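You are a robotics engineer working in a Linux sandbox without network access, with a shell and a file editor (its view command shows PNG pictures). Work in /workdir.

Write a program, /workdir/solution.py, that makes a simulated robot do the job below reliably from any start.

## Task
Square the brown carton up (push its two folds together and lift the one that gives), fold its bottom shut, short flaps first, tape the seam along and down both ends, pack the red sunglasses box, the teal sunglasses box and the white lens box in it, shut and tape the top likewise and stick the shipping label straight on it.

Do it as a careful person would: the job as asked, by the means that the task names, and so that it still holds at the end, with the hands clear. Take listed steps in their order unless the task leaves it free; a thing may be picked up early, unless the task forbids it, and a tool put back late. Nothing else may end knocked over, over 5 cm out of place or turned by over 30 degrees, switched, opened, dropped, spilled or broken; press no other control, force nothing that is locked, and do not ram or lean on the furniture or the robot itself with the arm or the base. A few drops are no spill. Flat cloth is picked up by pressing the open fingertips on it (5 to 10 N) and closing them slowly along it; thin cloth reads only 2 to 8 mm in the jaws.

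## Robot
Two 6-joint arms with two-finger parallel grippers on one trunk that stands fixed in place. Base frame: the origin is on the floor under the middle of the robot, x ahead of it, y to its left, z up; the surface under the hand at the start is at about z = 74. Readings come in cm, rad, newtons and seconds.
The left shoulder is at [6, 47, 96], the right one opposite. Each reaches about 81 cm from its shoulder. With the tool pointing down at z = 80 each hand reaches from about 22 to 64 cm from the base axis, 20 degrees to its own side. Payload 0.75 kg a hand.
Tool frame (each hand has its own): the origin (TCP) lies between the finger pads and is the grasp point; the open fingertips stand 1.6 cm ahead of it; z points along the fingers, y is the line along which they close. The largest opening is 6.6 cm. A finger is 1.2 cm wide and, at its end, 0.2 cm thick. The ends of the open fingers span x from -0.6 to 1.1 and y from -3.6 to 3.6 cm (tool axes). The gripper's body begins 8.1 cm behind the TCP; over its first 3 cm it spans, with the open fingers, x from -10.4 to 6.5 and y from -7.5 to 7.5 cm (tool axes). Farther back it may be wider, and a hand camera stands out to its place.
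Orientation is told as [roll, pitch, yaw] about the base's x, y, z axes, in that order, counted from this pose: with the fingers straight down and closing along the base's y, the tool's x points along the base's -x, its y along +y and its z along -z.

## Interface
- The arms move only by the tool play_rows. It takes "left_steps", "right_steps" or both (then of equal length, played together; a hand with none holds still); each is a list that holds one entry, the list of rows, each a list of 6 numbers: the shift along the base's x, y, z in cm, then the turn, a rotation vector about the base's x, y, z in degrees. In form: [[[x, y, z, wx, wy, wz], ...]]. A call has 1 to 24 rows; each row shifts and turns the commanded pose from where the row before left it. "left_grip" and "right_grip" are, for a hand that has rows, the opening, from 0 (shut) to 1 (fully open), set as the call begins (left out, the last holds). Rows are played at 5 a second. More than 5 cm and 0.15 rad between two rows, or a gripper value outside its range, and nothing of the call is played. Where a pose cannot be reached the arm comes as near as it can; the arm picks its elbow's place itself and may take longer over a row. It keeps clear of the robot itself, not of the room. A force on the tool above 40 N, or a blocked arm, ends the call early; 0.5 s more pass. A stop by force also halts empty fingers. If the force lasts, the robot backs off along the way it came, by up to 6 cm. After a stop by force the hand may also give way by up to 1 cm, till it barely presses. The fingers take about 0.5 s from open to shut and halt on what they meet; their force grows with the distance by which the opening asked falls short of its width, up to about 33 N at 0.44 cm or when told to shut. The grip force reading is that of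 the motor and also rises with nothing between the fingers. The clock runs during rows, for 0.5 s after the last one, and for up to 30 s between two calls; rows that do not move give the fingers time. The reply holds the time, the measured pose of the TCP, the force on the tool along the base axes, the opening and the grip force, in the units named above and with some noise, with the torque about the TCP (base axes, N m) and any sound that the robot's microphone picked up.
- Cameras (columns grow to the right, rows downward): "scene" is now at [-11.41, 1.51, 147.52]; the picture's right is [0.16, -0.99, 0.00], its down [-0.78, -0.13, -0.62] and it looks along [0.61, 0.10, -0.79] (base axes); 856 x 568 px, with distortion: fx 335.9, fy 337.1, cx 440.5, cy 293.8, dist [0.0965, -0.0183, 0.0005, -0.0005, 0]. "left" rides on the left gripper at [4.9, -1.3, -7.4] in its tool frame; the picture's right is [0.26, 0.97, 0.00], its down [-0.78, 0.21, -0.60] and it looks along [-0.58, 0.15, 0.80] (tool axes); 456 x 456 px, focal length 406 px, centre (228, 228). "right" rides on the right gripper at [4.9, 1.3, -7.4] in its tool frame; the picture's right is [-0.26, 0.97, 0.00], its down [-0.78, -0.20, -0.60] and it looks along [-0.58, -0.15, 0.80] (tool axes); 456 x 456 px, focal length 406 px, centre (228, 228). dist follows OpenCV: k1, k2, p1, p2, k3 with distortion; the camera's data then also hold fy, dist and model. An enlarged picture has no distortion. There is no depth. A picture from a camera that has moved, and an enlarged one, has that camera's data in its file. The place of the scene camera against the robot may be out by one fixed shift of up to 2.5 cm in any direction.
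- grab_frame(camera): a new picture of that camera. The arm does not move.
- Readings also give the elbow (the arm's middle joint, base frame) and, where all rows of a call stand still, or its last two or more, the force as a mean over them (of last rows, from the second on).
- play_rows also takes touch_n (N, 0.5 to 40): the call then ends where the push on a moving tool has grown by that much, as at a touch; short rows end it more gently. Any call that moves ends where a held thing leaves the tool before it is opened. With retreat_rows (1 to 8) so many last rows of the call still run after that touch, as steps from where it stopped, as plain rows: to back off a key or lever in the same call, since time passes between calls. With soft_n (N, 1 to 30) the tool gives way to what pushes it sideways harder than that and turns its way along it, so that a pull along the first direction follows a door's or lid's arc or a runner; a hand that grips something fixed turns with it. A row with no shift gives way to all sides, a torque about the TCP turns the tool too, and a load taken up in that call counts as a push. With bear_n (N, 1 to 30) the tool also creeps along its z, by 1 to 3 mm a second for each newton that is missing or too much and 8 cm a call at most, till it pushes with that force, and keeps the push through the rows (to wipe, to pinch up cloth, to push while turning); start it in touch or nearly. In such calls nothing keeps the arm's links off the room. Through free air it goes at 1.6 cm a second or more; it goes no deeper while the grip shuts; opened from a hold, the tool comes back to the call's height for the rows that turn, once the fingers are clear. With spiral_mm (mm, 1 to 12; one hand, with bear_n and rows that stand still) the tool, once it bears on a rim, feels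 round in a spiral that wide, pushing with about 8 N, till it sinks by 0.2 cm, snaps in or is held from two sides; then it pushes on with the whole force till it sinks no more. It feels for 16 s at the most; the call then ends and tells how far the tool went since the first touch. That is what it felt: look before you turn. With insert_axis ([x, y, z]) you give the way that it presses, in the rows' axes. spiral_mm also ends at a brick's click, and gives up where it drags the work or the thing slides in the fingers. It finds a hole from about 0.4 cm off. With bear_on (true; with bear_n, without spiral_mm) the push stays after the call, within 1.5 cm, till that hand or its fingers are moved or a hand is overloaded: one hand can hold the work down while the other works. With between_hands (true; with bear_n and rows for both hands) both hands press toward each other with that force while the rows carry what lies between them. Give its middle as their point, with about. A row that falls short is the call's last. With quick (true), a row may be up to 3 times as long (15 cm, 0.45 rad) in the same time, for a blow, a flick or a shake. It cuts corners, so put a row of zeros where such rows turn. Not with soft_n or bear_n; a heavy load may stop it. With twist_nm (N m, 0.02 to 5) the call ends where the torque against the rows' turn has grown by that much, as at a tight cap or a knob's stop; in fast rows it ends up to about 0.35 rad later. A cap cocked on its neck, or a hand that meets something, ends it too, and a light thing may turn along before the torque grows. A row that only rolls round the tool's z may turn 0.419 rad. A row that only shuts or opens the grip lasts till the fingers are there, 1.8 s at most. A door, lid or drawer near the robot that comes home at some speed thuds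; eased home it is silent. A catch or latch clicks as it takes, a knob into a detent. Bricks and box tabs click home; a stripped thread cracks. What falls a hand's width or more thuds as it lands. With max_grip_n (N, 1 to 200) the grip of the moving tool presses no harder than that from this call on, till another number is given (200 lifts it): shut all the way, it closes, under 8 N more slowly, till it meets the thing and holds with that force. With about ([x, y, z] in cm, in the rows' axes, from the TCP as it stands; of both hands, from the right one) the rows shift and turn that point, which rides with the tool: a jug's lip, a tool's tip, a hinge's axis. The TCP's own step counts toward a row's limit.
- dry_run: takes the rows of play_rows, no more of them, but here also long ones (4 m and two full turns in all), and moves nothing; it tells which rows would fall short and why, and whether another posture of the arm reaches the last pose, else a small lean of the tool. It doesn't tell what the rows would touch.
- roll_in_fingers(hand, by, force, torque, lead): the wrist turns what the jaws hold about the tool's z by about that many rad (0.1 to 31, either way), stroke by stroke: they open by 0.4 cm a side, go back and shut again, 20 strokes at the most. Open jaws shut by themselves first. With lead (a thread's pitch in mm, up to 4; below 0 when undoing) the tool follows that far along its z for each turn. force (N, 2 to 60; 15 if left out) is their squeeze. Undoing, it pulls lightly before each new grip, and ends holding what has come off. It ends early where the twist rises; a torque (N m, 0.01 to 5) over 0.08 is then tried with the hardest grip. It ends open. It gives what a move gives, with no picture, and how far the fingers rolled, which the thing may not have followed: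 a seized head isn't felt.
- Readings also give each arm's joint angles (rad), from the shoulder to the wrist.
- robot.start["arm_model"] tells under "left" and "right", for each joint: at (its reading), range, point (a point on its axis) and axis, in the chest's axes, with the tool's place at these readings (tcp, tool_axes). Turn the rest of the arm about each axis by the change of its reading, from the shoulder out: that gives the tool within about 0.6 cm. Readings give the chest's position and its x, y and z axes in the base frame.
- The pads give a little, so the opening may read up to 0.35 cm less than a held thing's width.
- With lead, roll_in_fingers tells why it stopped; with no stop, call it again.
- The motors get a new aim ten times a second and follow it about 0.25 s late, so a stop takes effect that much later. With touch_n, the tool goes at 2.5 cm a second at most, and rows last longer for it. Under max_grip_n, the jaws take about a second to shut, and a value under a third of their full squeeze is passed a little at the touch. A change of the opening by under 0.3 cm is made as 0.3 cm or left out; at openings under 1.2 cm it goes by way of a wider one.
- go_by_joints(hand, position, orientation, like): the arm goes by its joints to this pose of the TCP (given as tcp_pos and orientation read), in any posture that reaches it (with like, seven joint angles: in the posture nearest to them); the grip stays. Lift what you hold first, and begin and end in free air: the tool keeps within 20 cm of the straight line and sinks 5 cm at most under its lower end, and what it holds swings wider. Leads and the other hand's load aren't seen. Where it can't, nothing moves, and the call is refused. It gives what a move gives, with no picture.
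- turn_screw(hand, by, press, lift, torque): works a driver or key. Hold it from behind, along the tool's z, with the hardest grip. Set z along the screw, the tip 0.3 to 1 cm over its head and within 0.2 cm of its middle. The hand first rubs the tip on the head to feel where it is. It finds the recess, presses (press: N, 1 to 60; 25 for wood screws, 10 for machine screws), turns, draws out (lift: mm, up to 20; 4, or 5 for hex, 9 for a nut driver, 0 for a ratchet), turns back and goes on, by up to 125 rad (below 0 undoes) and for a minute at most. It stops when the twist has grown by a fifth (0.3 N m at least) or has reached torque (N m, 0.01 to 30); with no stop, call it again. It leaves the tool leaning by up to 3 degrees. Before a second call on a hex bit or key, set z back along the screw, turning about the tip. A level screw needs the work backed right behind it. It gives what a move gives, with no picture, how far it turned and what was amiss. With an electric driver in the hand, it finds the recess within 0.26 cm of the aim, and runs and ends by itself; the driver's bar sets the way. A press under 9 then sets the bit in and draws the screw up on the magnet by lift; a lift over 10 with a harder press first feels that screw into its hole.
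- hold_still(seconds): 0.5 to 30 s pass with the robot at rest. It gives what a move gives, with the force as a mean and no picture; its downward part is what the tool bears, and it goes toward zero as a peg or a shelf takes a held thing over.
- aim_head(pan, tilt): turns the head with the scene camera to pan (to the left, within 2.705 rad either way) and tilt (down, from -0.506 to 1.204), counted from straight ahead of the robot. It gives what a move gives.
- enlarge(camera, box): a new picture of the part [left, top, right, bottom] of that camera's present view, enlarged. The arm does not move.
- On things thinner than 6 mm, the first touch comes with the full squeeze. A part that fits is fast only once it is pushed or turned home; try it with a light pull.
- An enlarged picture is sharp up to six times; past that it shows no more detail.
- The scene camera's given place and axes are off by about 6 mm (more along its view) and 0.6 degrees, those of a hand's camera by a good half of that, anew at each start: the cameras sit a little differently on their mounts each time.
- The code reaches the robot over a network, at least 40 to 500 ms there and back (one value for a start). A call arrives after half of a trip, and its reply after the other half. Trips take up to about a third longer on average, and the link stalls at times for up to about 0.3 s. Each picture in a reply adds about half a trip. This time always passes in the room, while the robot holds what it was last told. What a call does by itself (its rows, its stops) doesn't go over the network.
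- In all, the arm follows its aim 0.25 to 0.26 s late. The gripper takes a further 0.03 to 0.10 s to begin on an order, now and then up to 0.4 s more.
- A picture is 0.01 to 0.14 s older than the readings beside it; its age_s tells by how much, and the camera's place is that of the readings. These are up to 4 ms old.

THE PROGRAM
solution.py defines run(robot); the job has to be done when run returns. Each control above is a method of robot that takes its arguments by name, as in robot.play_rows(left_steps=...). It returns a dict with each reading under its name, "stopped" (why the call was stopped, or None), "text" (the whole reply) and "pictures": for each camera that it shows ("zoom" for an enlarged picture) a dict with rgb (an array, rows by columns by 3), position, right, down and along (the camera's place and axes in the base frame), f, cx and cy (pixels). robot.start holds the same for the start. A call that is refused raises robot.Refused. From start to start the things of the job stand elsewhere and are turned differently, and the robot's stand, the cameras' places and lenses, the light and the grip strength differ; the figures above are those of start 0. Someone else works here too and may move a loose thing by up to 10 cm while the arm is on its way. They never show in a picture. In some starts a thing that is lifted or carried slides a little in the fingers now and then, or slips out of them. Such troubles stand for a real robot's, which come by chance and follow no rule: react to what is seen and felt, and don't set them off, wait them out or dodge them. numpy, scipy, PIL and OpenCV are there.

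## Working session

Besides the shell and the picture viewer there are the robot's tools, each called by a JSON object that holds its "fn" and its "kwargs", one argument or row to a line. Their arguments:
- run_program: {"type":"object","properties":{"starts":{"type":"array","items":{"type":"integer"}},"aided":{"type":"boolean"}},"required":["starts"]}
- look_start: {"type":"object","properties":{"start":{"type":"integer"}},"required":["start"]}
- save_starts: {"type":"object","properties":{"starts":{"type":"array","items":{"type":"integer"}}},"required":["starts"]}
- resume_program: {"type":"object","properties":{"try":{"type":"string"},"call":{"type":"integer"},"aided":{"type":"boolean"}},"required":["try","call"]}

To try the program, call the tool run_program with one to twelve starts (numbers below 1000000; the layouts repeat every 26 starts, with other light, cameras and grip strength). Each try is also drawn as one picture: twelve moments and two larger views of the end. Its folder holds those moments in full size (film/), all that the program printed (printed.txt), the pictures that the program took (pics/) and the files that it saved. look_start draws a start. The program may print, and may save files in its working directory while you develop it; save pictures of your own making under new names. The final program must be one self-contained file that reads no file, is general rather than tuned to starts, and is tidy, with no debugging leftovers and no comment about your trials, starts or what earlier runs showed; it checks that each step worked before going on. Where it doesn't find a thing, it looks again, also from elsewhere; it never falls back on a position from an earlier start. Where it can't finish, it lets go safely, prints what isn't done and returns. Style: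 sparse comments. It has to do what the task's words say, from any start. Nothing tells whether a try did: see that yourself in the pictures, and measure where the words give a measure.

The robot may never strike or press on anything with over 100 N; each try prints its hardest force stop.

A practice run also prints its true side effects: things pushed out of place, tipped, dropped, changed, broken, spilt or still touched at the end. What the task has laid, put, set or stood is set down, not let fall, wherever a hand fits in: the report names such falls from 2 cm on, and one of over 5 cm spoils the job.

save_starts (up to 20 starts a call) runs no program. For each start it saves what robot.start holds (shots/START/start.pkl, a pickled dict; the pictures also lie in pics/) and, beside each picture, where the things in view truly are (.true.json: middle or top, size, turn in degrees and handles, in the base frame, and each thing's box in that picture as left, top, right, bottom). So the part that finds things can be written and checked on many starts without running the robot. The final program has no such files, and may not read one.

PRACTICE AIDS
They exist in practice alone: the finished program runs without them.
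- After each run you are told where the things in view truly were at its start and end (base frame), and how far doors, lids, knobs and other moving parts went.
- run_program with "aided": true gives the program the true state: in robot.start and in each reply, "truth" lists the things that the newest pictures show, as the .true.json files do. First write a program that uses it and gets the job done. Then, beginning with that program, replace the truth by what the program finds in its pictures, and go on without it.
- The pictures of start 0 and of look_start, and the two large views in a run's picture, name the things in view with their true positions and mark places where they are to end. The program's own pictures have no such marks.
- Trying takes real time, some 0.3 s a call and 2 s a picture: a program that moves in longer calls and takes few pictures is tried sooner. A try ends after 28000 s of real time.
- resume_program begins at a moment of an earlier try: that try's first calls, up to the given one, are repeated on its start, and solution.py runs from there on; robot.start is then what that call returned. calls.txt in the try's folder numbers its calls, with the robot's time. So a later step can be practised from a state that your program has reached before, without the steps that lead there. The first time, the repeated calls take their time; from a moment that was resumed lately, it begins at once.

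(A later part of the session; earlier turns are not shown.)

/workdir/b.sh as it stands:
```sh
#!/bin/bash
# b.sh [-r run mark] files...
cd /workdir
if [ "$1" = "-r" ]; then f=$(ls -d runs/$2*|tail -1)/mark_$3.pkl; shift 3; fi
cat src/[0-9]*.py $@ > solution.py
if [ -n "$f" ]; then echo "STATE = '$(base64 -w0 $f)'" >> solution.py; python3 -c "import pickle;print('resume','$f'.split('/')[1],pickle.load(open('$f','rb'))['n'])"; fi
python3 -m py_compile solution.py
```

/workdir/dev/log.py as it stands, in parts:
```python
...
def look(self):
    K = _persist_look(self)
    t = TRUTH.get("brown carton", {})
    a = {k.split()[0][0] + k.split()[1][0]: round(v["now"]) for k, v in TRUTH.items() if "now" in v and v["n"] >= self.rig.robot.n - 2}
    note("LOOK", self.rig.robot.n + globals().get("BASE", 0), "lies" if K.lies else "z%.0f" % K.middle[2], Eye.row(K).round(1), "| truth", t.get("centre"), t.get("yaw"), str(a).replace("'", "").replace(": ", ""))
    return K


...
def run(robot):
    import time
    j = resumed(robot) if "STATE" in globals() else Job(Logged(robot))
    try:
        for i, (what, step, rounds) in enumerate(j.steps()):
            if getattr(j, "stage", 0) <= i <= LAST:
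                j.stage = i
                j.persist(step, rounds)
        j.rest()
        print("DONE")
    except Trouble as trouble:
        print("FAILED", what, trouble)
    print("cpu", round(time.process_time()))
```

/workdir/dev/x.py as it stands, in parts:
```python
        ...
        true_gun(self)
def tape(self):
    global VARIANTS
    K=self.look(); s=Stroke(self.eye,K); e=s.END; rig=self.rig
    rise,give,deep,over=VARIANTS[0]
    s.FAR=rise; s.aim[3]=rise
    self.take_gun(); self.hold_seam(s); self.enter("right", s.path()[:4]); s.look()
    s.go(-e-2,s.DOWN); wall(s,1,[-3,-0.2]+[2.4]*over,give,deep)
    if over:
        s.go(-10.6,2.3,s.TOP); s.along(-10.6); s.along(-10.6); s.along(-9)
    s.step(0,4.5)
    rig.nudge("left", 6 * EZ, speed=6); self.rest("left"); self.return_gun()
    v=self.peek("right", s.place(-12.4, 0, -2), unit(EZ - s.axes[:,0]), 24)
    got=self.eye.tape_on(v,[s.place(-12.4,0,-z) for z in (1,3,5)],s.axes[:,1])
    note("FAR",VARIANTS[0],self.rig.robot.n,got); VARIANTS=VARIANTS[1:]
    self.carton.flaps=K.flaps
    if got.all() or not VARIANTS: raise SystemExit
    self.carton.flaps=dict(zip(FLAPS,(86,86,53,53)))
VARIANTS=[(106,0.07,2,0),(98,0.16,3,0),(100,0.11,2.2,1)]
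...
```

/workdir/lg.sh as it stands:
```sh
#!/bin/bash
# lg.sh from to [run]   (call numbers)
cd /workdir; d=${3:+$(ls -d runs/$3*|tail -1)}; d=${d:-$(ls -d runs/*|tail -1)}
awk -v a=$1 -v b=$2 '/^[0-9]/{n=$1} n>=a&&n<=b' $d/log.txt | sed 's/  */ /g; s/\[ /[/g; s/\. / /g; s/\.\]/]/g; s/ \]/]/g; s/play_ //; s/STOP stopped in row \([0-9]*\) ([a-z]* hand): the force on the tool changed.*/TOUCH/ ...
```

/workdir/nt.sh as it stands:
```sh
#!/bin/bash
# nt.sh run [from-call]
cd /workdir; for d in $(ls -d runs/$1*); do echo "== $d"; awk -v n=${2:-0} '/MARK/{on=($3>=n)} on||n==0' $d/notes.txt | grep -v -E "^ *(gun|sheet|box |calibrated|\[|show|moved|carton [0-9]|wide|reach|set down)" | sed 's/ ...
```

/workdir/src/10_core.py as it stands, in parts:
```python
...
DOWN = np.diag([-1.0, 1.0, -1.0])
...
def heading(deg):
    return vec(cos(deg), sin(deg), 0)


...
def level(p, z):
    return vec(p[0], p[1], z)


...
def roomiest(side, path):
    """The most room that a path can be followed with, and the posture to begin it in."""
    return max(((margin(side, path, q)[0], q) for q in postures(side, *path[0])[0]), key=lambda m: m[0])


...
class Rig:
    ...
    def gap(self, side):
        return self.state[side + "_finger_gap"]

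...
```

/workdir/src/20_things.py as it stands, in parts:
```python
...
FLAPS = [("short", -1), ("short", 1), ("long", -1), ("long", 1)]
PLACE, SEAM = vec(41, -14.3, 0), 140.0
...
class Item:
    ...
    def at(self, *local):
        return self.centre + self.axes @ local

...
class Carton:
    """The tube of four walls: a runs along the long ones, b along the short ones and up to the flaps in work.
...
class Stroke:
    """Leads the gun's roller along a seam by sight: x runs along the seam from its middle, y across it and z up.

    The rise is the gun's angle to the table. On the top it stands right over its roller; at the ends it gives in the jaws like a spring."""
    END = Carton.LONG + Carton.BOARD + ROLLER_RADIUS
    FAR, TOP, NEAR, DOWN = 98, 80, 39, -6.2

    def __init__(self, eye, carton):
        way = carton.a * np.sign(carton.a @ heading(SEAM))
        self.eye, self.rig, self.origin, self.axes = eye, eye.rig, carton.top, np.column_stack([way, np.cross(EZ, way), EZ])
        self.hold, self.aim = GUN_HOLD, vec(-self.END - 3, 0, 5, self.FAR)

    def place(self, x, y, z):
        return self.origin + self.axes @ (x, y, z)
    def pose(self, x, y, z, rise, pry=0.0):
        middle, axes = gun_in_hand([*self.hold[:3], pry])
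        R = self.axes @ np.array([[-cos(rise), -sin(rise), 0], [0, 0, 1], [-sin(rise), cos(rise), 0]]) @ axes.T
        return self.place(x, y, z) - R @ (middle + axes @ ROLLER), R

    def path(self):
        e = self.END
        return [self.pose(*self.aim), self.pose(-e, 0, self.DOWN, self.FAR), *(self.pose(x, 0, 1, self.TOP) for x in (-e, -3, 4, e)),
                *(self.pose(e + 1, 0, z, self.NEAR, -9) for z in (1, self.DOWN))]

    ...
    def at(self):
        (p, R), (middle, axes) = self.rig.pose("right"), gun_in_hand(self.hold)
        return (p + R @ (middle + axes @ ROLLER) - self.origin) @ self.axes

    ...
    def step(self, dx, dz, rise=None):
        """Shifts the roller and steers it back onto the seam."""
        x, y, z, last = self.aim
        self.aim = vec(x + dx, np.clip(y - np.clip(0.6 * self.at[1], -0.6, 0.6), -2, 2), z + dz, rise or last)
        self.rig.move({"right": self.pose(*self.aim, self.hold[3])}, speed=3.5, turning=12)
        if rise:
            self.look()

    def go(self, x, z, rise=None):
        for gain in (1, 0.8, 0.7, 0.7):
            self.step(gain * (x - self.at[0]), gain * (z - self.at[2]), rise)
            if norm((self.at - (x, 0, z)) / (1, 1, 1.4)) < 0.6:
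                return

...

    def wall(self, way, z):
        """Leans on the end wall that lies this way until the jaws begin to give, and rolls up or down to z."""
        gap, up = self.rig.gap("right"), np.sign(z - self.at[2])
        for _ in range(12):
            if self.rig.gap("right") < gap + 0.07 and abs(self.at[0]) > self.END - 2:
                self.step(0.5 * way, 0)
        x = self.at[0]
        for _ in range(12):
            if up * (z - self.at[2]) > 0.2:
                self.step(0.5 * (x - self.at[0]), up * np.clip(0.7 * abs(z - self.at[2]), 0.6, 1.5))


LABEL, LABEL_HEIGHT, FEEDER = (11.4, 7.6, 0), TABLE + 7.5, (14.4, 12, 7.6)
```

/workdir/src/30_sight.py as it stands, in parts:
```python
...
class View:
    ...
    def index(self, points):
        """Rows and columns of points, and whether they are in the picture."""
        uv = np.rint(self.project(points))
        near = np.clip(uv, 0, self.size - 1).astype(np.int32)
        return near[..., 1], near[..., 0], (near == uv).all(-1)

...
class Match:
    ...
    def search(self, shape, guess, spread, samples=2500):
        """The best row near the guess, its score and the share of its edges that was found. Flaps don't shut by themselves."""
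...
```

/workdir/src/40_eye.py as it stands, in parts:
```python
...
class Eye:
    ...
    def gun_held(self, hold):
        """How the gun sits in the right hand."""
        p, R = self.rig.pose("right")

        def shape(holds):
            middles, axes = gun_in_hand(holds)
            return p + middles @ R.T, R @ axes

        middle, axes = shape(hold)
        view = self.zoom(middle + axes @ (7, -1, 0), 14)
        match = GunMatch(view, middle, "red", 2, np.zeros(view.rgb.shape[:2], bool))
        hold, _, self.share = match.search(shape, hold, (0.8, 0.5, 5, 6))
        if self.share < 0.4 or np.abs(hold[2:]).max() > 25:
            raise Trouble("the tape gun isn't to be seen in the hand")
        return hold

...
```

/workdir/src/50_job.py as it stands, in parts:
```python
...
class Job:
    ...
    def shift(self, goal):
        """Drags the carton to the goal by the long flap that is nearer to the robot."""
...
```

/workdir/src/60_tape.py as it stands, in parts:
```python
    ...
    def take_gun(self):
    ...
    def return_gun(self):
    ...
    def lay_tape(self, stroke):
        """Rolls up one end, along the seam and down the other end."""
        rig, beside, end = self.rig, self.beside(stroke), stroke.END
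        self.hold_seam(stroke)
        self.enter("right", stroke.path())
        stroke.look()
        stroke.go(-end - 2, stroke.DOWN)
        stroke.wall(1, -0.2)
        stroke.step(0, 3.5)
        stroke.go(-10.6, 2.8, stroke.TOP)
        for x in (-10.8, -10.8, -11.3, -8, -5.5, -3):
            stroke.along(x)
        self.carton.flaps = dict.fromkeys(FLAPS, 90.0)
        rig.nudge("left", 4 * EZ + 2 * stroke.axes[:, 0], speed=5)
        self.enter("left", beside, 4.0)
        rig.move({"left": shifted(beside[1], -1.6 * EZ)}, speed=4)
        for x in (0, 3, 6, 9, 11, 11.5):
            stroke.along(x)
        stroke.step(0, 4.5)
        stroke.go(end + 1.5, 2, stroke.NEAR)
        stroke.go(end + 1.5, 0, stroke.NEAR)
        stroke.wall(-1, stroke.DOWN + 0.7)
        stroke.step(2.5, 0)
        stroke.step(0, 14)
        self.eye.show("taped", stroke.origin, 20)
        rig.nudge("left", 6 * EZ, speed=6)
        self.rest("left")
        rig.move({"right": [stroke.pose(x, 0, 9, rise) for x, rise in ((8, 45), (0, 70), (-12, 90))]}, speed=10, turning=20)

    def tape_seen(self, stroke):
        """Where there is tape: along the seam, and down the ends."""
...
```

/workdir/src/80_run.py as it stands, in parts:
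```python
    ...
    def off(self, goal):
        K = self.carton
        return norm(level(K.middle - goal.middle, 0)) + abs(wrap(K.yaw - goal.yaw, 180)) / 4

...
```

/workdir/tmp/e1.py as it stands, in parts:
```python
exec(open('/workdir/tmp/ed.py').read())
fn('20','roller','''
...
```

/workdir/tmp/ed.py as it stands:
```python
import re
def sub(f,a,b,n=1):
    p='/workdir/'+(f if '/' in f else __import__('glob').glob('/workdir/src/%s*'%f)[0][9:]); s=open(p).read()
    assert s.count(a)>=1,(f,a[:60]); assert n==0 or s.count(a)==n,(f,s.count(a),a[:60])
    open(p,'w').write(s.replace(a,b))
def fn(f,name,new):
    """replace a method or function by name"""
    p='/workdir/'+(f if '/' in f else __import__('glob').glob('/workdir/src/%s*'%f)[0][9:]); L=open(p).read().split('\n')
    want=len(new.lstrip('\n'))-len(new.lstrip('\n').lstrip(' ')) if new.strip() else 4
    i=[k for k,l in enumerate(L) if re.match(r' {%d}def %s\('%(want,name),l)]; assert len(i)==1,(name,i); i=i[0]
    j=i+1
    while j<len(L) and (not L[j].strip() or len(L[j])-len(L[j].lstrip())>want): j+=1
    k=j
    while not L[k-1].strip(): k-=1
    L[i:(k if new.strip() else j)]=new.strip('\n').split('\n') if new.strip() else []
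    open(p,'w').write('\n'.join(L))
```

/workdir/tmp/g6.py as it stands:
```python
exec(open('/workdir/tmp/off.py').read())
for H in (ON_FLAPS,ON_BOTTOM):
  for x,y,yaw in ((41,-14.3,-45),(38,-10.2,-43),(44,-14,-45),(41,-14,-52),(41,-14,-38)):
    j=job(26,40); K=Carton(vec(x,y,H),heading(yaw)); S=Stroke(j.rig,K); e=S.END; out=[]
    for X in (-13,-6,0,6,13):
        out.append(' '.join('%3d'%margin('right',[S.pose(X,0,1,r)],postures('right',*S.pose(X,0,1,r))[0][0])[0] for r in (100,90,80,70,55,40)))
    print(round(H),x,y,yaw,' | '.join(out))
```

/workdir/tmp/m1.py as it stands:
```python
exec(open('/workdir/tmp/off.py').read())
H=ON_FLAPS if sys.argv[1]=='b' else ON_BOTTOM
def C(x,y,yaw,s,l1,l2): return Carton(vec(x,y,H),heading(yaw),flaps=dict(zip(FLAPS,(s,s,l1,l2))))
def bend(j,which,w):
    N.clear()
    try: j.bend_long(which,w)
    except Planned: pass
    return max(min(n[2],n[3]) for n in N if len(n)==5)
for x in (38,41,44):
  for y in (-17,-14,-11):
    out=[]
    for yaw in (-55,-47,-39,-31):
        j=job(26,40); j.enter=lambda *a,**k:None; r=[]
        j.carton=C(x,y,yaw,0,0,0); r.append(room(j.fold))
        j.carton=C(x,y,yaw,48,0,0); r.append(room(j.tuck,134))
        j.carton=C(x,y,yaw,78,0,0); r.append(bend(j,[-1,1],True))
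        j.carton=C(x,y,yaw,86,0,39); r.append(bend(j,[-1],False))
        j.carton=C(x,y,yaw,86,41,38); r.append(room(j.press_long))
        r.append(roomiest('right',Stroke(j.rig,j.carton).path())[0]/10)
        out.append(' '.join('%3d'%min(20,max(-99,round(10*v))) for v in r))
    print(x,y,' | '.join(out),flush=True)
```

View /workdir/tmp/m.png

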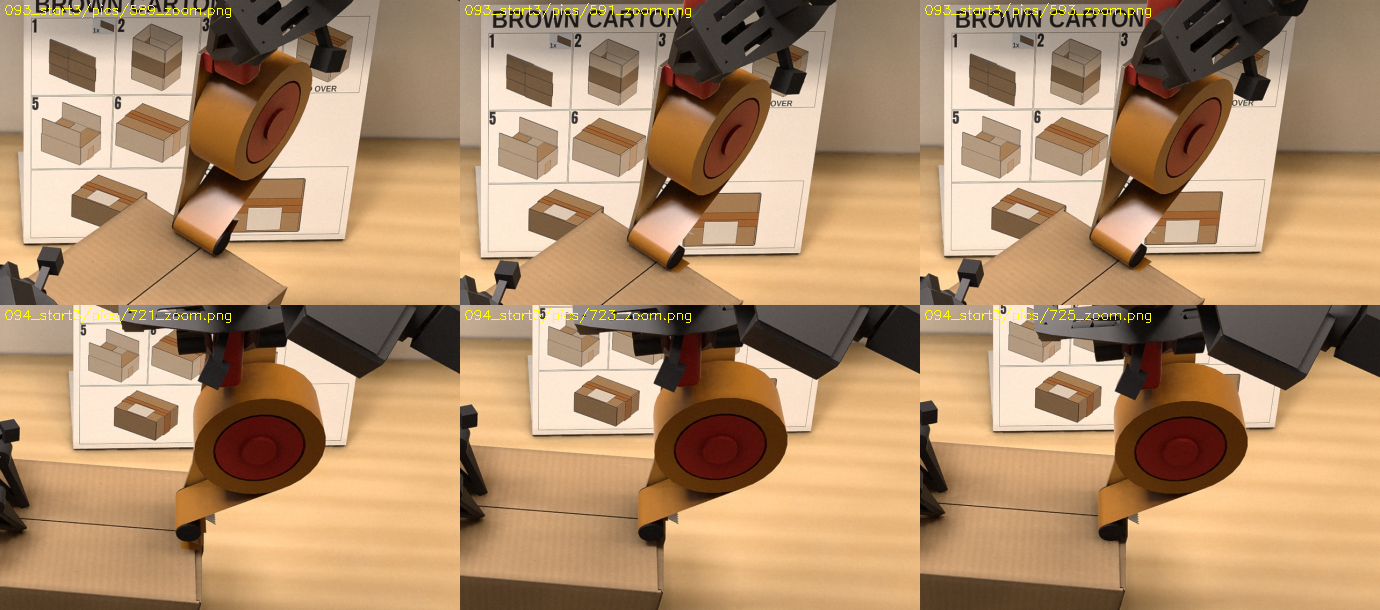

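```bash
cd /workdir
cat > tmp/e.py <<'EOF'
exec(open('/workdir/tmp/ed.py').read())
sub('20','FAR, TOP, NEAR, DOWN = 98, 80, 39, -6.2','FAR, TOP, NEAR, DOWN = 100, 80, 30, -5.8')
sub('20',"*(self.pose(e + 1, 0, z, self.NEAR, -9) for z in (1, self.DOWN))]","*(self.pose(e + 1, 0, z, self.NEAR) for z in (1, self.DOWN))]")
s=open('/workdir/src/20_things.py').read()
i=s.index('    def wall(self, way, z):'); j=s.index('LABEL, LABEL_HEIGHT')
s=s[:i]+'''    def wall(self, way, *heights):
        """Leans on the end wall that lies this way until the jaws begin to give, and rolls to each height in turn, or until it tops the wall."""
        rig, free = self.rig, self.rig.gap("right")
        for _ in range(14):
            if rig.gap("right") < free + 0.09 and abs(self.at[0]) > self.END - 2.2:
                self.step(0.5 * way, 0)
        x = self.at[0]
        for z in heights:
            up = np.sign(z - self.at[2])
            for _ in range(12):
                if up * (z - self.at[2]) > 0.2 and (self.at[2] < 1.2 or rig.gap("right") > free + 0.03):
                    self.step(0.5 * (x - self.at[0]), up * np.clip(0.7 * abs(z - self.at[2]), 0.6, 1.5))


'''+s[j:]
open('/workdir/src/20_things.py','w').write(s)
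sub('60','''        stroke.wall(1, -0.2)
        stroke.step(0, 3.5)
        stroke.go(-10.6, 2.8, stroke.TOP)
''','''        stroke.wall(1, -0.2, 1.2, 2.2, 3.2)
        stroke.go(-10.6, 2.3, stroke.TOP)
''')
sub('60','''        stroke.go(end + 1.5, 2, stroke.NEAR)
        stroke.go(end + 1.5, 0, stroke.NEAR)
        stroke.wall(-1, stroke.DOWN + 0.7)
''','''        stroke.go(end + 1.8, 2, stroke.NEAR)
        stroke.go(end + 1.5, -2, stroke.NEAR)
        stroke.wall(-1, -1, stroke.DOWN)
''')
sub('40','''        hold, _, self.share = match.search(shape, hold, (0.8, 0.5, 5, 6))
        if self.share < 0.4''','''        hold, _, share = match.search(shape, hold, (0.8, 0.5, 5, 6))
        if share < 0.4''')
EOF
python3 tmp/e.py; sed -i 's/Stroke(j.rig,/Stroke(j.eye,/' tmp/m1.py tmp/g6.py; sed -i 's/for x in (38,41,44)/for x in (38,41,44)/; s/for y in (-17,-14,-11)/for y in (-20,-17,-14,-11)/; s/for yaw in (-55,-47,-39,-31)/for yaw in (-50,-42,-34)/' tmp/m1.py; (python3 tmp/m1.py b > tmp/b.txt &  python3 tmp/m1.py t > tmp/t.txt; wait); echo "fold tuck bend1 bend2 press stroke; yaw -50 -42 -34"; cat tmp/b.txt; echo; cat tmp/t.txt
```

```text
fold tuck bend1 bend2 press stroke; yaw -50 -42 -34
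38 -20 -10  -5  19  17 -21  20 |  -5  -5  19  20 -12  20 |  -5  -5  18  11   2  20
38 -17   6   8  20  19   1  20 |   6   7  19  20  11  20 |   1   5  20  20  19  20
38 -14  12  16  17  20  20   1 |   8  16  20  20  20  20 |   6  12  20  20  20  17
38 -11   6  16  17  20  20 -27 |   4  16  20  20  20  20 |   6  16  20  20  20  12
41 -20 -27 -17  14  16 -15  20 | -13 -13  20  20  -1  20 |  -9 -14  17   8  10  -2
41 -17  -5   3  11  15   6  20 |  -5   1  19  20  20  20 |  -5   2  20  20  20  -4
41 -14  10  16  14  18  20   3 |   6  14  20  20  20  20 |   4   7  20  20  20  -7
41 -11   6  16  15  19  20 -25 |   6  15  20  20  20  20 |  -2  13  20  20  20 -12
44 -20 -42 -32  12  20 -33  20 | -31 -22  19  18 -15   3 | -18 -18  15   5   3 -27
44 -17 -18  -8   9  18  -9  20 |  -8  -5  16  19   6   2 |  -5  -5  20  20  20 -29
44 -14   4   8  11  17  12   3 |   1   7  20  20  20   0 |  -2   7  20  20  20 -32
44 -11   6  18  13  16  20 -25 |  -2  13  20  20  20  -4 |  -2  17  20  20  20 -36

38 -20   0   7  18  20   4  20 |  -2   6  14  19  12  20 |  -7   6   8   9  12  20
38 -17  12  16  19  20  18  20 |  11  15  18  20  19  20 |   6   8  14  18  18  20
38 -14  12  16  19  20  20  13 |  12  16  20  20  20  20 |  12  16  14  20  20  20
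38 -11   6  16  19  20  20  -9 |   6  16  20  20  18  18 |   6  16  16  20  20  20
41 -20 -10  -5  17  20  11  20 |  -5  -6  13  18  16  20 |  -5  -5   8   8  15  20
41 -17   6  13  20  20  20  20 |   6   8  18  20  20  20 |   6   7  13  17  20  20
41 -14  12  16  20  20  20  14 |  12  16  18  20  20  20 |   4  16  18  20  19  20
41 -11   6  16  20  20  20  -7 |   6  16  18  20  20  19 |   6  16  18  20  20  20
44 -20 -26 -16  16  19  -4  20 | -17 -11  12  17  11  20 |  -9 -10   7   7  14  14
44 -17  -2   7  20  20  17  20 |  -2   7  17  20  19  20 |  -6   3  12  16  20  12
44 -14  12  16  20  20  20  14 |   4  16  20  20  20  20 |   5  12  17  19  20   9
44 -11   9  16  20  20  20  -7 |   6  16  20  20  20  20 |   2  13  20  20  20   4
```

```bash
cd /workdir && cat > tmp/e.py <<'EOF'
exec(open('/workdir/tmp/ed.py').read())
fn('80','tape','''    def tape(self):
        K = self.look()
        stroke, cramped, self.cramped = Stroke(self.eye, K), self.cramped, False
        found, goal = self.tape_seen(stroke), Carton(level(PLACE - (1, 2, 0), K.middle[2]), heading(SEAM - 2))
        if found.all():
            self.taped += 1
            return True
        if found[:12].sum() < 4:
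            if K.sealed:
                K.flaps = dict(zip(FLAPS, (86.0, 86.0, 55.0, 55.0)))
                return False
            if self.off(goal) > 2 and (cramped or roomiest("right", stroke.path())[0] < 10):
                return self.shift(goal)
        self.take_gun()
        self.lay_tape(stroke)
        self.return_gun()
''')
sub('80','except Trouble as trouble:\n                print("%s: %s" % (step','except (Trouble, self.rig.robot.Refused) as trouble:\n                print("%s: %s" % (step')
EOF
python3 tmp/e.py; cat tmp/ed.py; sed -i 's/^Eye.show, SHOW, TROUBLES, LAST = .*/Eye.show, SHOW, TROUBLES, LAST = show, ("clasp", "inside", "pressed", "left"), 2, 99/' dev/log.py; ./b.sh dev/log.py
```

```text
import re
def sub(f,a,b,n=1):
    p='/workdir/'+(f if '/' in f else __import__('glob').glob('/workdir/src/%s*'%f)[0][9:]); s=open(p).read()
    assert s.count(a)>=1,(f,a[:60]); assert n==0 or s.count(a)==n,(f,s.count(a),a[:60])
    open(p,'w').write(s.replace(a,b))
def fn(f,name,new):
    """replace a method or function by name"""
    p='/workdir/'+(f if '/' in f else __import__('glob').glob('/workdir/src/%s*'%f)[0][9:]); L=open(p).read().split('\n')
    want=len(new.lstrip('\n'))-len(new.lstrip('\n').lstrip(' ')) if new.strip() else 4
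    i=[k for k,l in enumerate(L) if re.match(r' {%d}def %s\('%(want,name),l)]; assert len(i)==1,(name,i); i=i[0]
    j=i+1
    while j<len(L) and (not L[j].strip() or len(L[j])-len(L[j].lstrip())>want): j+=1
    k=j
    while not L[k-1].strip(): k-=1
    L[i:(k if new.strip() else j)]=new.strip('\n').split('\n') if new.strip() else []
    open(p,'w').write('\n'.join(L))
```

{"fn": "run_program", "kwargs": {
  "starts": [5,3]
}}

```text
start 5: the program ran to its end; ended at 2551 s after 1301 calls; force stops 1, the hardest at 43 N; side effects: parcel left bottom is still touched; parcel back bottom is still touched; parcel front bottom is still touched; picture: runs/095_start5/film.png
truly, at the start (base frame, cm): brown carton middle [49.9, -6.0, 74.2], turned -90.0 degrees; red sunglasses box middle [38.6, 12.4, 76.1], turned -156.0 degrees; brown carton inside top [45.4, -6.0, 82.8], turned -90.0 degrees; teal sunglasses box middle [40.8, 28.2, 76.1], turned 39.0 degrees; white lens box middle [66.0, 11.1, 76.0], turned -141.0 degrees; shipping label middle [65.9, 24.0, 81.5], turned -90.0 degrees; brown carton left bottom flap middle [40.9, -2.5, 74.9], turned to 0.0 degrees (shut 90.0, open 0.0); brown carton front bottom flap middle [40.5, -6.0, 74.2], turned to 0.0 degrees (shut 90.0, open 0.0); brown carton left wall middle [49.9, -2.5, 74.9], turned to 2.0 degrees (shut 90.0, open 0.0); brown carton back bottom flap middle [40.5, -23.0, 75.2], turned to 0.0 degrees (shut 90.0, open 0.0); brown carton right bottom flap middle [40.9, -26.5, 74.5], turned to -0.0 degrees (shut 90.0, open 0.0); label feeder middle [68.5, 24.0, 77.7], turned -90.0 degrees; brown carton back wall middle [49.9, -23.0, 75.2], turned to 178.0 degrees (shut 90.0, open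 0.0); brown carton left top flap middle [58.9, -2.5, 74.9], turned to 0.0 degrees (shut 90.0, open 0.0); brown carton front top flap middle [59.3, -6.0, 74.2], turned to 0.0 degrees (shut 90.0, open 0.0); brown carton back top flap middle [59.3, -23.0, 75.2], turned to 0.0 degrees (shut 90.0, open 0.0)
truly, at the end (base frame, cm): brown carton middle [32.3, -19.6, 87.7], turned -55.0 degrees; red sunglasses box middle [38.8, 41.5, 76.1], turned 179.0 degrees; brown carton inside top [39.4, -14.6, 92.2], turned -55.0 degrees; teal sunglasses box middle [40.8, 28.2, 76.1], turned 39.0 degrees; white lens box middle [54.8, 41.1, 76.0], turned 141.0 degrees; shipping label middle [65.9, 24.0, 81.5], turned -90.0 degrees; brown carton right bottom flap middle [44.2, -21.2, 92.4], turned to 90.5 degrees (shut 90.0, open 0.0); brown carton left bottom flap middle [34.9, -8.5, 92.3], turned to 90.6 degrees (shut 90.0, open 0.0); brown carton left wall middle [32.6, -4.9, 87.6], turned to 87.8 degrees (shut 90.0, open 0.0); brown carton right wall middle [46.6, -24.8, 87.8], turned to 87.9 degrees (shut 90.0, open 0.0); brown carton back bottom flap middle [43.3, -12.5, 92.7], turned to 90.3 degrees (shut 90.0, open 0.0); brown carton front bottom flap middle [35.8, -17.1, 92.7], turned to 90.3 degrees (shut 90.0, open 0.0); brown carton back wall middle [46.9, -10.1, 87.7], turned to 92.1 degrees (shut 90.0, open 0.0); brown carton left top flap middle [32.6, -4.9, 78.6], turned to -0.6 degrees (shut 90.0, open 0.0); brown carton front top flap middle [32.4, -19.6, 78.3], turned to 0.5 degrees (shut 90.0, open 0.0); red tape gun middle [55.7, -44.7, 76.9], turned 23.0 degrees
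truly, parts that move: brown carton left bottom flap turns from 90 (shut) to 0 (open) degrees: 0 at the start, -14.4 to 126.9 on the way, 90.6 at the end; brown carton front bottom flap turns from 90 (shut) to 0 (open) degrees: 0 at the start, -1.5 to 90.3 on the way, 90.3 at the end; brown carton left wall turns from 90 (shut) to 0 (open) degrees: 2 at the start, 2 to 129.9 on the way, 87.8 at the end; brown carton back bottom flap turns from 90 (shut) to 0 (open) degrees: 0 at the start, -14.9 to 90.3 on the way, 90.3 at the end; brown carton right bottom flap turns from 90 (shut) to 0 (open) degrees: -0 at the start, -1.8 to 132.9 on the way, 90.5 at the end; brown carton back wall turns from 90 (shut) to 0 (open) degrees: 178 at the start, 50.1 to 178 on the way, 92.1 at the end; brown carton left top flap turns from 90 (shut) to 0 (open) degrees: 0 at the start, -0.9 to 0 on the way, -0.6 at the end; brown carton front top flap turns from 90 (shut) to 0 (open) degrees: 0 at the start, -5.1 to 2.7 on the way, 0.5 at the end
tape: the tape gun isn't to be seen in the hand
tape: a pose is out of reach
fill: stopped in row 2 (left hand): the force on the tool passed its limit at 43 N (the readings are from after the stop); the commanded pose is now the measured one
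fill: the fingers have missed a flap
fill: the fingers have missed a flap
FAILED pack the boxes the fingers have missed a flap
cpu 127

start 3: the program ran to its end; ended at 698 s after 364 calls; force stops 0; side effects: parcel is still touched; parcel back bottom is still touched; picture: runs/095_start3/film.png
truly, at the start (base frame, cm): brown carton middle [36.1, -19.7, 74.2], turned -96.0 degrees; red sunglasses box middle [41.6, 1.4, 76.1], turned -11.0 degrees; brown carton inside top [31.7, -19.2, 82.8], turned -96.0 degrees; teal sunglasses box middle [32.8, 22.2, 76.1], turned 84.0 degrees; white lens box middle [60.5, -5.2, 76.0], turned 81.0 degrees; shipping label middle [50.1, 18.3, 81.5], turned -101.0 degrees; brown carton left wall middle [36.5, -16.2, 74.9], turned to 2.0 degrees (shut 90.0, open 0.0); brown carton left top flap middle [45.4, -17.2, 74.9], turned to 0.0 degrees (shut 90.0, open 0.0); brown carton left bottom flap middle [27.6, -15.2, 74.9], turned to 0.0 degrees (shut 90.0, open 0.0); brown carton front top flap middle [45.4, -20.7, 74.2], turned to 0.0 degrees (shut 90.0, open 0.0); brown carton front bottom flap middle [26.8, -18.6, 74.2], turned to 0.0 degrees (shut 90.0, open 0.0); brown carton back wall middle [34.2, -36.6, 75.2], turned to 178.0 degrees (shut 90.0, open 0.0); brown carton back top flap middle [43.6, -37.6, 75.2], turned to 0.0 degrees (shut 90.0, open 0.0); brown carton back bottom flap middle [24.9, -35.5, 75.2], turned to 0.0 degrees (shut 90.0, open 0.0); label feeder middle [52.7, 17.8, 77.7], turned -101.0 degrees; carton leaflet middle [76.3, -23.7, 87.3], turned -88.0 degrees
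truly, at the end (base frame, cm): brown carton middle [53.5, -15.3, 76.3], turned -67.0 degrees; red sunglasses box middle [51.4, 30.8, 76.1], turned 2.0 degrees; brown carton inside top [47.7, -17.2, 83.8], turned -67.0 degrees; teal sunglasses box middle [30.0, 31.1, 76.1], turned 2.0 degrees; white lens box middle [27.4, 19.8, 76.0], turned 113.0 degrees; shipping label middle [50.1, 18.3, 81.5], turned -101.0 degrees; brown carton back bottom flap middle [51.2, -34.5, 77.6], turned to 2.3 degrees (shut 90.0, open 0.0); brown carton left wall middle [51.8, -12.0, 77.4], turned to 6.8 degrees (shut 90.0, open 0.0); brown carton left bottom flap middle [43.6, -15.5, 76.2], turned to -9.0 degrees (shut 90.0, open 0.0); brown carton right bottom flap middle [53.2, -37.7, 76.6], turned to -1.7 degrees (shut 90.0, open 0.0); brown carton front bottom flap middle [45.0, -19.0, 75.1], turned to 10.0 degrees (shut 90.0, open 0.0); brown carton back wall middle [59.5, -30.9, 79.7], turned to 173.2 degrees (shut 90.0, open 0.0); brown carton left top flap middle [59.9, -8.5, 79.2], turned to 0.1 degrees (shut 90.0, open 0.0); brown carton front top flap middle [61.9, -11.6, 78.2], turned to 0.3 degrees (shut 90.0, open 0.0); brown carton back top flap middle [67.9, -27.2, 82.1], turned to -5.3 degrees (shut 90.0, open 0.0); label feeder middle [52.7, 17.8, 77.7], turned -101.0 degrees
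truly, parts that move: brown carton left wall turns from 90 (shut) to 0 (open) degrees: 2 at the start, 2 to 85.3 on the way, 6.8 at the end; brown carton left top flap turns from 90 (shut) to 0 (open) degrees: 0 at the start, 0 to 0.1 on the way, 0.1 at the end; brown carton left bottom flap turns from 90 (shut) to 0 (open) degrees: 0 at the start, -9.8 to 0.1 on the way, -9 at the end; brown carton front top flap turns from 90 (shut) to 0 (open) degrees: 0 at the start, 0 to 0.3 on the way, 0.3 at the end; brown carton front bottom flap turns from 90 (shut) to 0 (open) degrees: 0 at the start, 0 to 10.8 on the way, 10 at the end; brown carton back wall turns from 90 (shut) to 0 (open) degrees: 178 at the start, 94.7 to 178 on the way, 173.2 at the end; brown carton back top flap turns from 90 (shut) to 0 (open) degrees: 0 at the start, -9.6 to 0 on the way, -5.3 at the end; brown carton back bottom flap turns from 90 (shut) to 0 (open) degrees: 0 at the start, -1.6 to 2.3 on the way, 2.3 at the end
stand: the fingers have missed a flap
stand: the fingers have missed a flap
stand: the fingers have missed a flap
FAILED square the carton up the fingers have missed a flap
cpu 49
```

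```bash
cd /workdir; W=120 ./nt.sh 095 | grep -v -E "^ (plan|pair|pinch|gap|left|right) " | sed 's/| truth.*//'
```

```text
== runs/095_start3
@79 LOOK 82 lies [36.5 -19.6 -96 2 0 0 0 0] 
 park teal left [0 0 -1] [31.25 31 76.1] 0
@107 LOOK 110 lies [36.5 -19.6 -95.8 2 0 0 0 0] 
 park red left [0.17 -0 -0.98] [50.75 31 76.1] 0
@138 LOOK 141 lies [36.7 -19.8 -96.5 2 0 0 0 0] 
 park white right [-0.77 0 -0.64] [25.25 20.5 76] 270
@172 LOOK 178 lies [44.6 -18.2 -92.1 2 0 0 0 0] 
@194 LOOK 199 lies [47.1 -18 -91.4 2 0 0 0 0] 
@207 LOOK 210 lies [47.1 -18 -91.5 2 0 0 0 0] 
 push 0.02 1.79
 push 0.36 1.78
 lift 0.67 41.2 -1.12 [0.2 -4.5 -1.8]
 TROUBLE 244 the fingers have missed a flap
@254 LOOK 257 lies [48.8 -18.4 -82.2 2 0 0 0 0] 
 push 0.2 2.15
 lift -0.42 41.0 -2.63 [0.1 -2.4 -1.3]
 TROUBLE 288 the fingers have missed a flap
@298 LOOK 301 lies [51.5 -18.9 -75.7 2 0 0 0 0] 
 push -0.01 2.15
 push 0.3 2.03
 lift 0.14 40.8 -1.81 [-2.8 1.2 -1.4]
@326 LOOK 334 lies [51.1 -17.9 -75.2 15.7 0 0 0 0] 
 push -0.0 1.93
 push 0.21 1.79
 lift 0.16 40.6 -1.66 [-1.5 -0.2 -1.1]
 TROUBLE 364 the fingers have missed a flap
== runs/095_start5
@79 LOOK 83 lies [50.8 -5.8 -89.9 2 0 0 0 0] 
 park red left [0 0 -1] [39.5 41.5 76.1] 0
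@109 LOOK 112 lies [50.8 -6.5 -89.9 2 0 0 0 0] 
 park white left [0.43 -0.39 -0.81] [54.5 41.5 76] 330
@141 LOOK 144 lies [50.8 -6.4 -90.1 2 0 0 0 0] 
@152 LOOK 155 lies [50.8 -5.7 -89.6 2 0 0 0 0] 
 push 0.08 1.97
 push 0.36 1.99
 lift 0.87 41.2 -1.09 [2.4 -6.3 -1.9]
@199 LOOK 206 z88 [42.8 -6.2 -74.1 44.9 -0.1 1.7 4.8 -4.4] 
@206 LOOK 209 z88 [42.8 -6.2 -74.7 45.9 0.2 2.2 3.8 -2.9] 
@225 LOOK 229 z88 [40.1 -13.1 -40.7 86.6 1 -2.3 3.1 -3.9] 
@239 LOOK 243 z88 [39.4 -12 -40.6 87.3 53.5 50 -1.6 -3.1] 
@254 LOOK 258 z88 [39.3 -11.8 -41.1 88 76.8 83.8 0 -2.3] 
@278 LOOK 284 z88 [39.2 -11.4 -40.2 87.8 75.8 87.8 0.4 39.7] 
@301 LOOK 306 z88 [39.2 -11 -41 88.8 84.1 88.2 42.9 37.5] 
@318 LOOK 324 z88 [40 -9.9 -43.8 89.3 85 89.8 56.3 54.1] 
@324 LOOK 327 z88 [40 -9.9 -43.5 88.3 86.2 88.2 54.2 55] 
 tape [0 0 0 0 0 0 0 0 0 0 0 0 0 0]
@342 LOOK 347 z88 [38.4 -15 -48.9 89.2 83.8 87.6 54.8 52.5] 
 tape [0 0 0 0 0 0 0 0 0 0 0 0 0 0]
 TROUBLE 415 the tape gun isn't to be seen in the hand
@431 LOOK 435 z88 [36.5 -14.6 -58.7 89.2 90 90 90 90] 
 tape [1 1 1 1 1 1 0 0 0 0 0 0 0 0]
@569 LOOK 574 z88 [37.7 -15.1 -56 89.2 90 90 90 90] 
 tape [1 1 1 1 1 1 0 1 0 0 0 1 0 0]
 TROUBLE 665 a pose is out of reach
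@683 LOOK 687 z88 [38.4 -15.4 -56.8 89.2 90 90 90 90] 
 tape [1 1 1 1 1 1 0 1 0 0 0 1 0 0]
@820 LOOK 825 z88 [39.2 -16 124.3 87.8 8.5 -21 -3.9 13.7] 
 tape [1 1 1 1 1 1 1 1 1 1 1 1 0 0]
@961 LOOK 966 z88 [39.1 -15.9 123.9 87.4 8.2 -20 0.8 11.1] 
 tape [1 1 1 1 1 1 1 1 1 1 1 1 0 0]
@1099 LOOK 1104 z88 [39.9 -16.3 124.3 87.1 -5 -20.6 11.5 11.9] 
 tape [1 1 1 1 1 1 1 1 1 1 1 1 0 0]
@1234 LOOK 1239 z88 [39.9 -16.5 124.8 87.6 -3.6 -21.3 1.4 13] 
 tape [1 1 1 1 1 1 1 1 1 1 1 1 1 1 1 1]
@1243 LOOK 1247 z79 [39.5 -16.3 124.7 90 -2.4 6.3 -1.9 1.3] 
@1247 LOOK 1251 z79 [39.3 -16.2 124.7 90 -2.9 3.4 -1.2 1.7] 
 TROUBLE 1258 stopped in row 2 (left hand): the force on the tool passed its limit at 43 N (the readings are from after 
@1264 LOOK 1268 z79 [40 -15.5 126.4 90 -2.4 0.5 -3.1 2.1] 
 TROUBLE 1278 the fingers have missed a flap
@1286 LOOK 1290 z79 [39.2 -14.5 125.1 90 -4.9 2.2 -3.9 2.7] 
 TROUBLE 1301 the fingers have missed a flap
```

```bash
cd /workdir; for d in runs/095_start5 runs/095_start3 runs/093_start3 runs/094_start3 runs/082_start5 runs/082_start3; do echo $d; ls -l --time-style=full-iso $d | awk '{print $7,$9}' | sort | sed -n '2p;3p;$p' | cut -c1-8,19-; ls -l --time-style=full-iso $d/pics | awk '{print $7}' | sort | sed -n '2p;$p' | cut -c1-8; ls $d/pics/*.png | wc -l; done
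```

```text
runs/095_start5
00:00:00 calls.txt
00:00:00 film.png
23:58:32 film
00:00:00
00:00:00
288
runs/095_start3
00:00:00 calls.txt
00:00:00 film.png
23:16:43 film
00:00:00
00:00:00
103
runs/093_start3
00:00:00 calls.txt
00:00:00 film.png
22:48:21 film
00:00:00
00:00:00
40
runs/094_start3
00:00:00 calls.txt
00:00:00 film.png
22:58:03 film
00:00:00
00:00:00
40
runs/082_start5
00:00:00 calls.txt
00:00:00 film.png
20:24:13 film
00:00:00
00:00:00
89
runs/082_start3
00:00:00 calls.txt
00:00:00 film.png
20:37:32 film
00:00:00
00:00:00
147
```

```bash
cd /workdir && sed -n 286,378p src/50_job.py; ./lg.sh 207 254 095_start3 | cut -c1-140
```

```text
    def shift_flat(self, goal):
        """Drags the flat carton along the table under the open fingertips."""
        K, rig = self.carton, self.rig
        p, way, Q = level(K.middle, TABLE + 1.2), level(goal.centre - K.middle, 0), turn(EZ, goal.yaw - K.yaw)
        options = []
        for roll, lean in product(range(0, 360, 30), (0, 15, 30, -15, -30)):
            R = leaning(K.yaw + roll, lean)
            options.append((abs(lean) / 30, [tip(p + 7 * EZ, R), tip(p, R), tip(p + way, Q @ R), tip(p + way + 7 * EZ, Q @ R)]))
        path = self.plan("right", options, self.around("carton"), 6.0)
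        self.approach({"right": path}, 6.0)
        rig.move({"right": shifted(path[1], 1.5 * EZ)}, speed=8)
        rig.touch("right", -4 * EZ)
        rig.move({"right": shifted(path[2], rig.aim["right"][0] - path[1][0])}, speed=5, bear_n=6)
        rig.nudge("right", 7 * EZ)

    def open_up(self, height):
        """Pushes the folds together and lifts the right one. The height of that push has to be right within millimetres."""
        K, rig = self.carton, self.rig
        a, foot = K.a, K.foot + 2.5 * K.up
        stop, start, crease = foot - 13.2 * a, foot + 30.6 * a, foot + 12 * a + 0.4 * EZ
        upright = Carton.lying(K.foot - a, K.yaw, 84).blocks()
        options = []
        for yaw, lean, roll in product(range(-60, 61, 20), (18, 25, 32, 39, 46), range(0, 360, 45)):
            R = leaning(K.yaw + yaw, lean, roll)
            cost = 6 * max(0, -0.12 - slope(R, a)) + abs(yaw) / 200
            for more in (0, 10, 20):
                late = tip(stop, turn(K.up, -more) @ R)
                if cost < 2 and clearance(arm_balls("left", *late), upright) > -0.3:
                    options.append((cost + more / 60, [tip(stop + 8 * EZ, R), tip(stop, R), late]))
                    break
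        left = self.plan("left", options, self.around("carton"))

        def lifting(t):
            R = leaning(K.yaw + 180, np.interp(t, [15, 50, 80], [23, 45, 52]))
            return tip(crease + np.interp(t, [10, 45], [14.3, 15.3]) * (cos(t) * a + sin(t) * EZ), R)

        R = lifting(0)[1]
        self.approach({"right": [tip(start + 9 * EZ, R), tip(start, R), lifting(50), lifting(85)], "left": left}, 0)
        rig.move({"left": shifted(left[1], 2 * EZ), "right": tip(start + 2.5 * EZ, R)}, speed=8)
        ground = [rig.touch(side, -5 * EZ) for side in SIDES]
        if any(p is None or abs(p[2] - TABLE) > 1.6 for p in ground):
            raise Trouble("no table beside the carton")
        self.eye.calibrate(*SIDES)
        if K.corner > 24:
            return rig.nudge("right", 6 * a + 10 * EZ, speed=8)
        floor, lift = rig.tip("right")[2], height + 0.45

        def lag():
            return (rig.pose("right")[0] - rig.aim["right"][0]) @ a

        def span():
            return norm(rig.tip("right") - rig.tip("left"))

        for _ in range(6):
            ready = tip(level(start, floor + lift), R)
            rig.move({"right": [tip(level(start, floor - 0.8), R), ready]}, speed=2)
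            rig.nudge("right", -5.5 * a, speed=3)
            pushed, above = rig.aim["right"], rig.tip("right")[2] - floor
            note("push", round(above, 2), round(lag(), 2))
            if -0.15 < above - height < 0.25 and lag() > 1.0:
                flat = span()
                rig.move({"right": [shifted(pushed, 4 * EZ), lifting(25), lifting(35)]}, speed=3)
                note("lift", round(lag(), 2), round(flat, 1), round(span() - flat, 2), rig.force("right"))
                if span() < flat - 0.7:
                    break
                rig.move({"right": [lifting(25), shifted(pushed, 4 * EZ), pushed]}, speed=3)
                height += 0.12
            lift += np.clip(height - above, -0.6, 0.6)
            rig.move({"right": ready}, speed=3)
        else:
            rig.move({side: shifted(rig.aim[side], 8 * EZ) for side in SIDES})
            return
        crease = crease + ((rig.tip("left") - crease) @ a + 24.2) * a
        late = shifted(left[2], rig.aim["left"][0] - left[1][0] + 0.4 * a)
        rig.move({"right": lifting(48)}, speed=5)
        rig.move({"right": lifting(60), "left": late}, speed=5)
        rig.move({"right": arc(lifting, 60, 84)}, speed=5)
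        rig.wait(3)
        rig.move({"right": arc(lifting, 84, 24)}, speed=8)
        rig.move({"right": [shifted(lifting(14), 5 * a + EZ), shifted(lifting(14), 6 * a + 10 * EZ)]}, speed=8)
        self.carton = Carton.lying(K.foot, K.yaw, 20)

    def stand_up(self, goals):
        """Takes the lying carton by its upper flap and stands it on end at one of the goals. A thin tube is first raised against the left fingers."""
        K, rig = self.carton, self.rig
        a, n, out, thin = K.a, K.up, 5.6, K.corner < 65
        foot = K.foot + thin * min(0.0, (rig.tip("left") - K.foot) @ a + 12.5) * a
        high = TABLE + (30.5 if thin else 26.5)
        options = []
        for goal, dip, aside, k, along in product(goals, range(12, 70, 8), range(-15, 61, 15), (1, -1), (-5,) if thin else (0, 4, 8)):
            flat = tool(turn(EZ, aside) @ -n, k * EZ)

            def held(t, dip, rise=0.0):
207 enlar {camera: scene} 
MARK stand
208 L d[0 0 0] tip[26 51.5 106] F[-0 -0 -0] g6.6 
209 R d[0 0 0] tip[27.7 -52.3 105.9] F[2 0 -0] g6.0 
210 enlar {camera: scene} 
211 {right_grip: 0.0} R d[0 -0 -0] tip[27.6 -52.3 105.9] F[1 -0 -0] g0.0 
212 R d[15.2 2.8 -19.5] tip[42.2 -48.8 86.7] F[-3 1 0] g0.0 
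213 R d[1.3 0.3 -4.3] tip[43.5 -48.4 82.3] F[-2 0 1] g0.0 
214 {left_grip: 0.0} L d[0 0 -0] tip[26.1 51.5 106] F[-1 -1 -0] g0.0 
215 L d[23.7 -35.9 -14.1] tip[49.7 15.3 91.6] F[-3 2 -0] g0.0 
216 L d[-5.1 -18.5 -10.8] tip[44.6 -3.4 80.8] F[-3 3 1] g0.0 
217 enlar {camera: scene} 
218 L d[0 -0.1 -5.9] tip[44.6 -3.5 74.9] F[-2 2 1] g0.0 R d[-0.1 0 -6.5] tip[44.1 -48.6 76.1] F[1 0 0] g0.0 
219 {touch_n: 7} L d[0 -0.1 -5.5] tip[44.7 -3.8 74.2] F[1 -2 4] g0.0 TOUCH
220 {touch_n: 12} L d[0 -0.1 -5.8] tip[44.7 -3.9 74.2] F[-1 -1 4] g0.0 TOUCH
221 {touch_n: 7} R d[-0 0 -5.6] tip[44.1 -48.5 74.1] F[-2 1 0] g0.0 TOUCH
222 {touch_n: 12} R d[-0 0 -4.7] tip[44.1 -48.6 74.1] F[-2 -0 6] g0.0 TOUCH
223 R d[0.1 -0 0.8] tip[43.9 -48.6 74.2] F[2 -1 -3] g0.0 
224 R d[0.1 5.5 0] tip[44.2 -44.8 74.2] F[3 -14 -2] g0.0 
225 R d[-0.1 -5.5 -0] tip[43.9 -48.4 74.8] F[-2 1 -1] g0.0 
226 R d[0 -0 0.3] tip[43.6 -48.4 74.4] F[0 -1 -3] g0.0 
227 R d[0.1 5.5 0] tip[44.2 -44.8 74.5] F[1 -14 -1] g0.0 
228 R d[-0.1 0.5 7.3] tip[43.8 -42.9 81.8] F[0 -4 -2] g0.0 
229 R d[0 4 2.5] tip[45 -39.9 85.7] F[2 -15 10] g0.0 
230 L d[-0 -0.4 -0] tip[45.8 -3 74.2] F[-6 17 3] g0.0 R d[0 2.5 1.8] tip[45.2 -36.9 88.1] F[1 -13 14] g0.1 
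231 R d[0.1 6 1.8] tip[45.3 -29.9 90.8] F[2 -5 15] g0.0 
232 hold_ {seconds: 3} L d[0 0 0] tip[45.9 -3.1 74.2] F[-2 11 0] g0.0 R d[0 0 0] tip[45.3 -29.7 90.8] F[2 -3 14] g0.0 
233 R d[-0.1 -11.4 -8.6] tip[45.3 -43.4 81.3] F[0 -16 8] g0.0 
234 R d[-0 -6.5 7.6] tip[44.1 -47.7 86.8] F[1 1 -2] g0.0 
235 enlar {camera: scene} 
236 {right_grip: 0.83} R d[0 -0 0] tip[44.2 -47.8 87] F[-1 -0 -2] g5.5 
237 R d[-8.7 18.7 3.4] tip[36 -28.6 91.5] F[3 -0 -1] g5.5 
238 R d[-5.7 3 -4.9] tip[30.8 -25.6 88] F[1 -0 2] g5.5 
239 R d[-0 -0 0] tip[30.7 -25.6 87.8] F[0 0 2] g5.5 
240 go_by {hand: right} R d[0 0 0] tip[30.6 -25.4 87.3] F[2 -0 2] g5.5 
241 enlar {camera: scene} 
242 R d[5 0.1 -7] tip[35.1 -25.3 80.2] F[-2 -1 2] g5.5 
243 {right_grip: 0.0, max_grip_n: 200} R d[0.7 -0 2.6] tip[35.7 -25.2 81.9] F[1 1 -4] g0.0 
244 R d[0 0 0] tip[35.7 -25.2 81.9] F[1 1 -4] g0.0 
245 {left_grip: 0.45} L d[0 0 0] tip[45 -4.8 75.2] F[2 -3 4] g2.9 
246 {right_grip: 0.45} R d[0 0 -0] tip[35.7 -25.3 81.9] F[0 1 -2] g3.0 
247 L d[-0.5 1.5 1.9] tip[44 -3 75.2] F[4 -5 -0] g2.9 
248 L d[-0 0 2.5] tip[44.1 -2.7 77.1] F[3 -3 -2] g3.0 
249 L d[-9 48.2 26] tip[35.8 45.5 105.1] F[4 0 1] g3.0 
250 L d[-9.1 5.2 2.2] tip[26.6 50.9 107.7] F[4 0 1] g3.0 
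251 go_by {hand: left} L d[0 0 0] tip[26.1 51.5 106.1] F[3 0 1] g3.0 
252 R d[0 -0 2.5] tip[36 -25.4 84.3] F[2 -1 -3] g3.0 
253 R d[0 -0 2.5] tip[36.1 -25.4 87.1] F[3 0 -2] g3.0 
254 R d[-8 -25.5 19.8] tip[27.4 -52 105.6] F[0 0 -1] g3.0 
MARK stand
```

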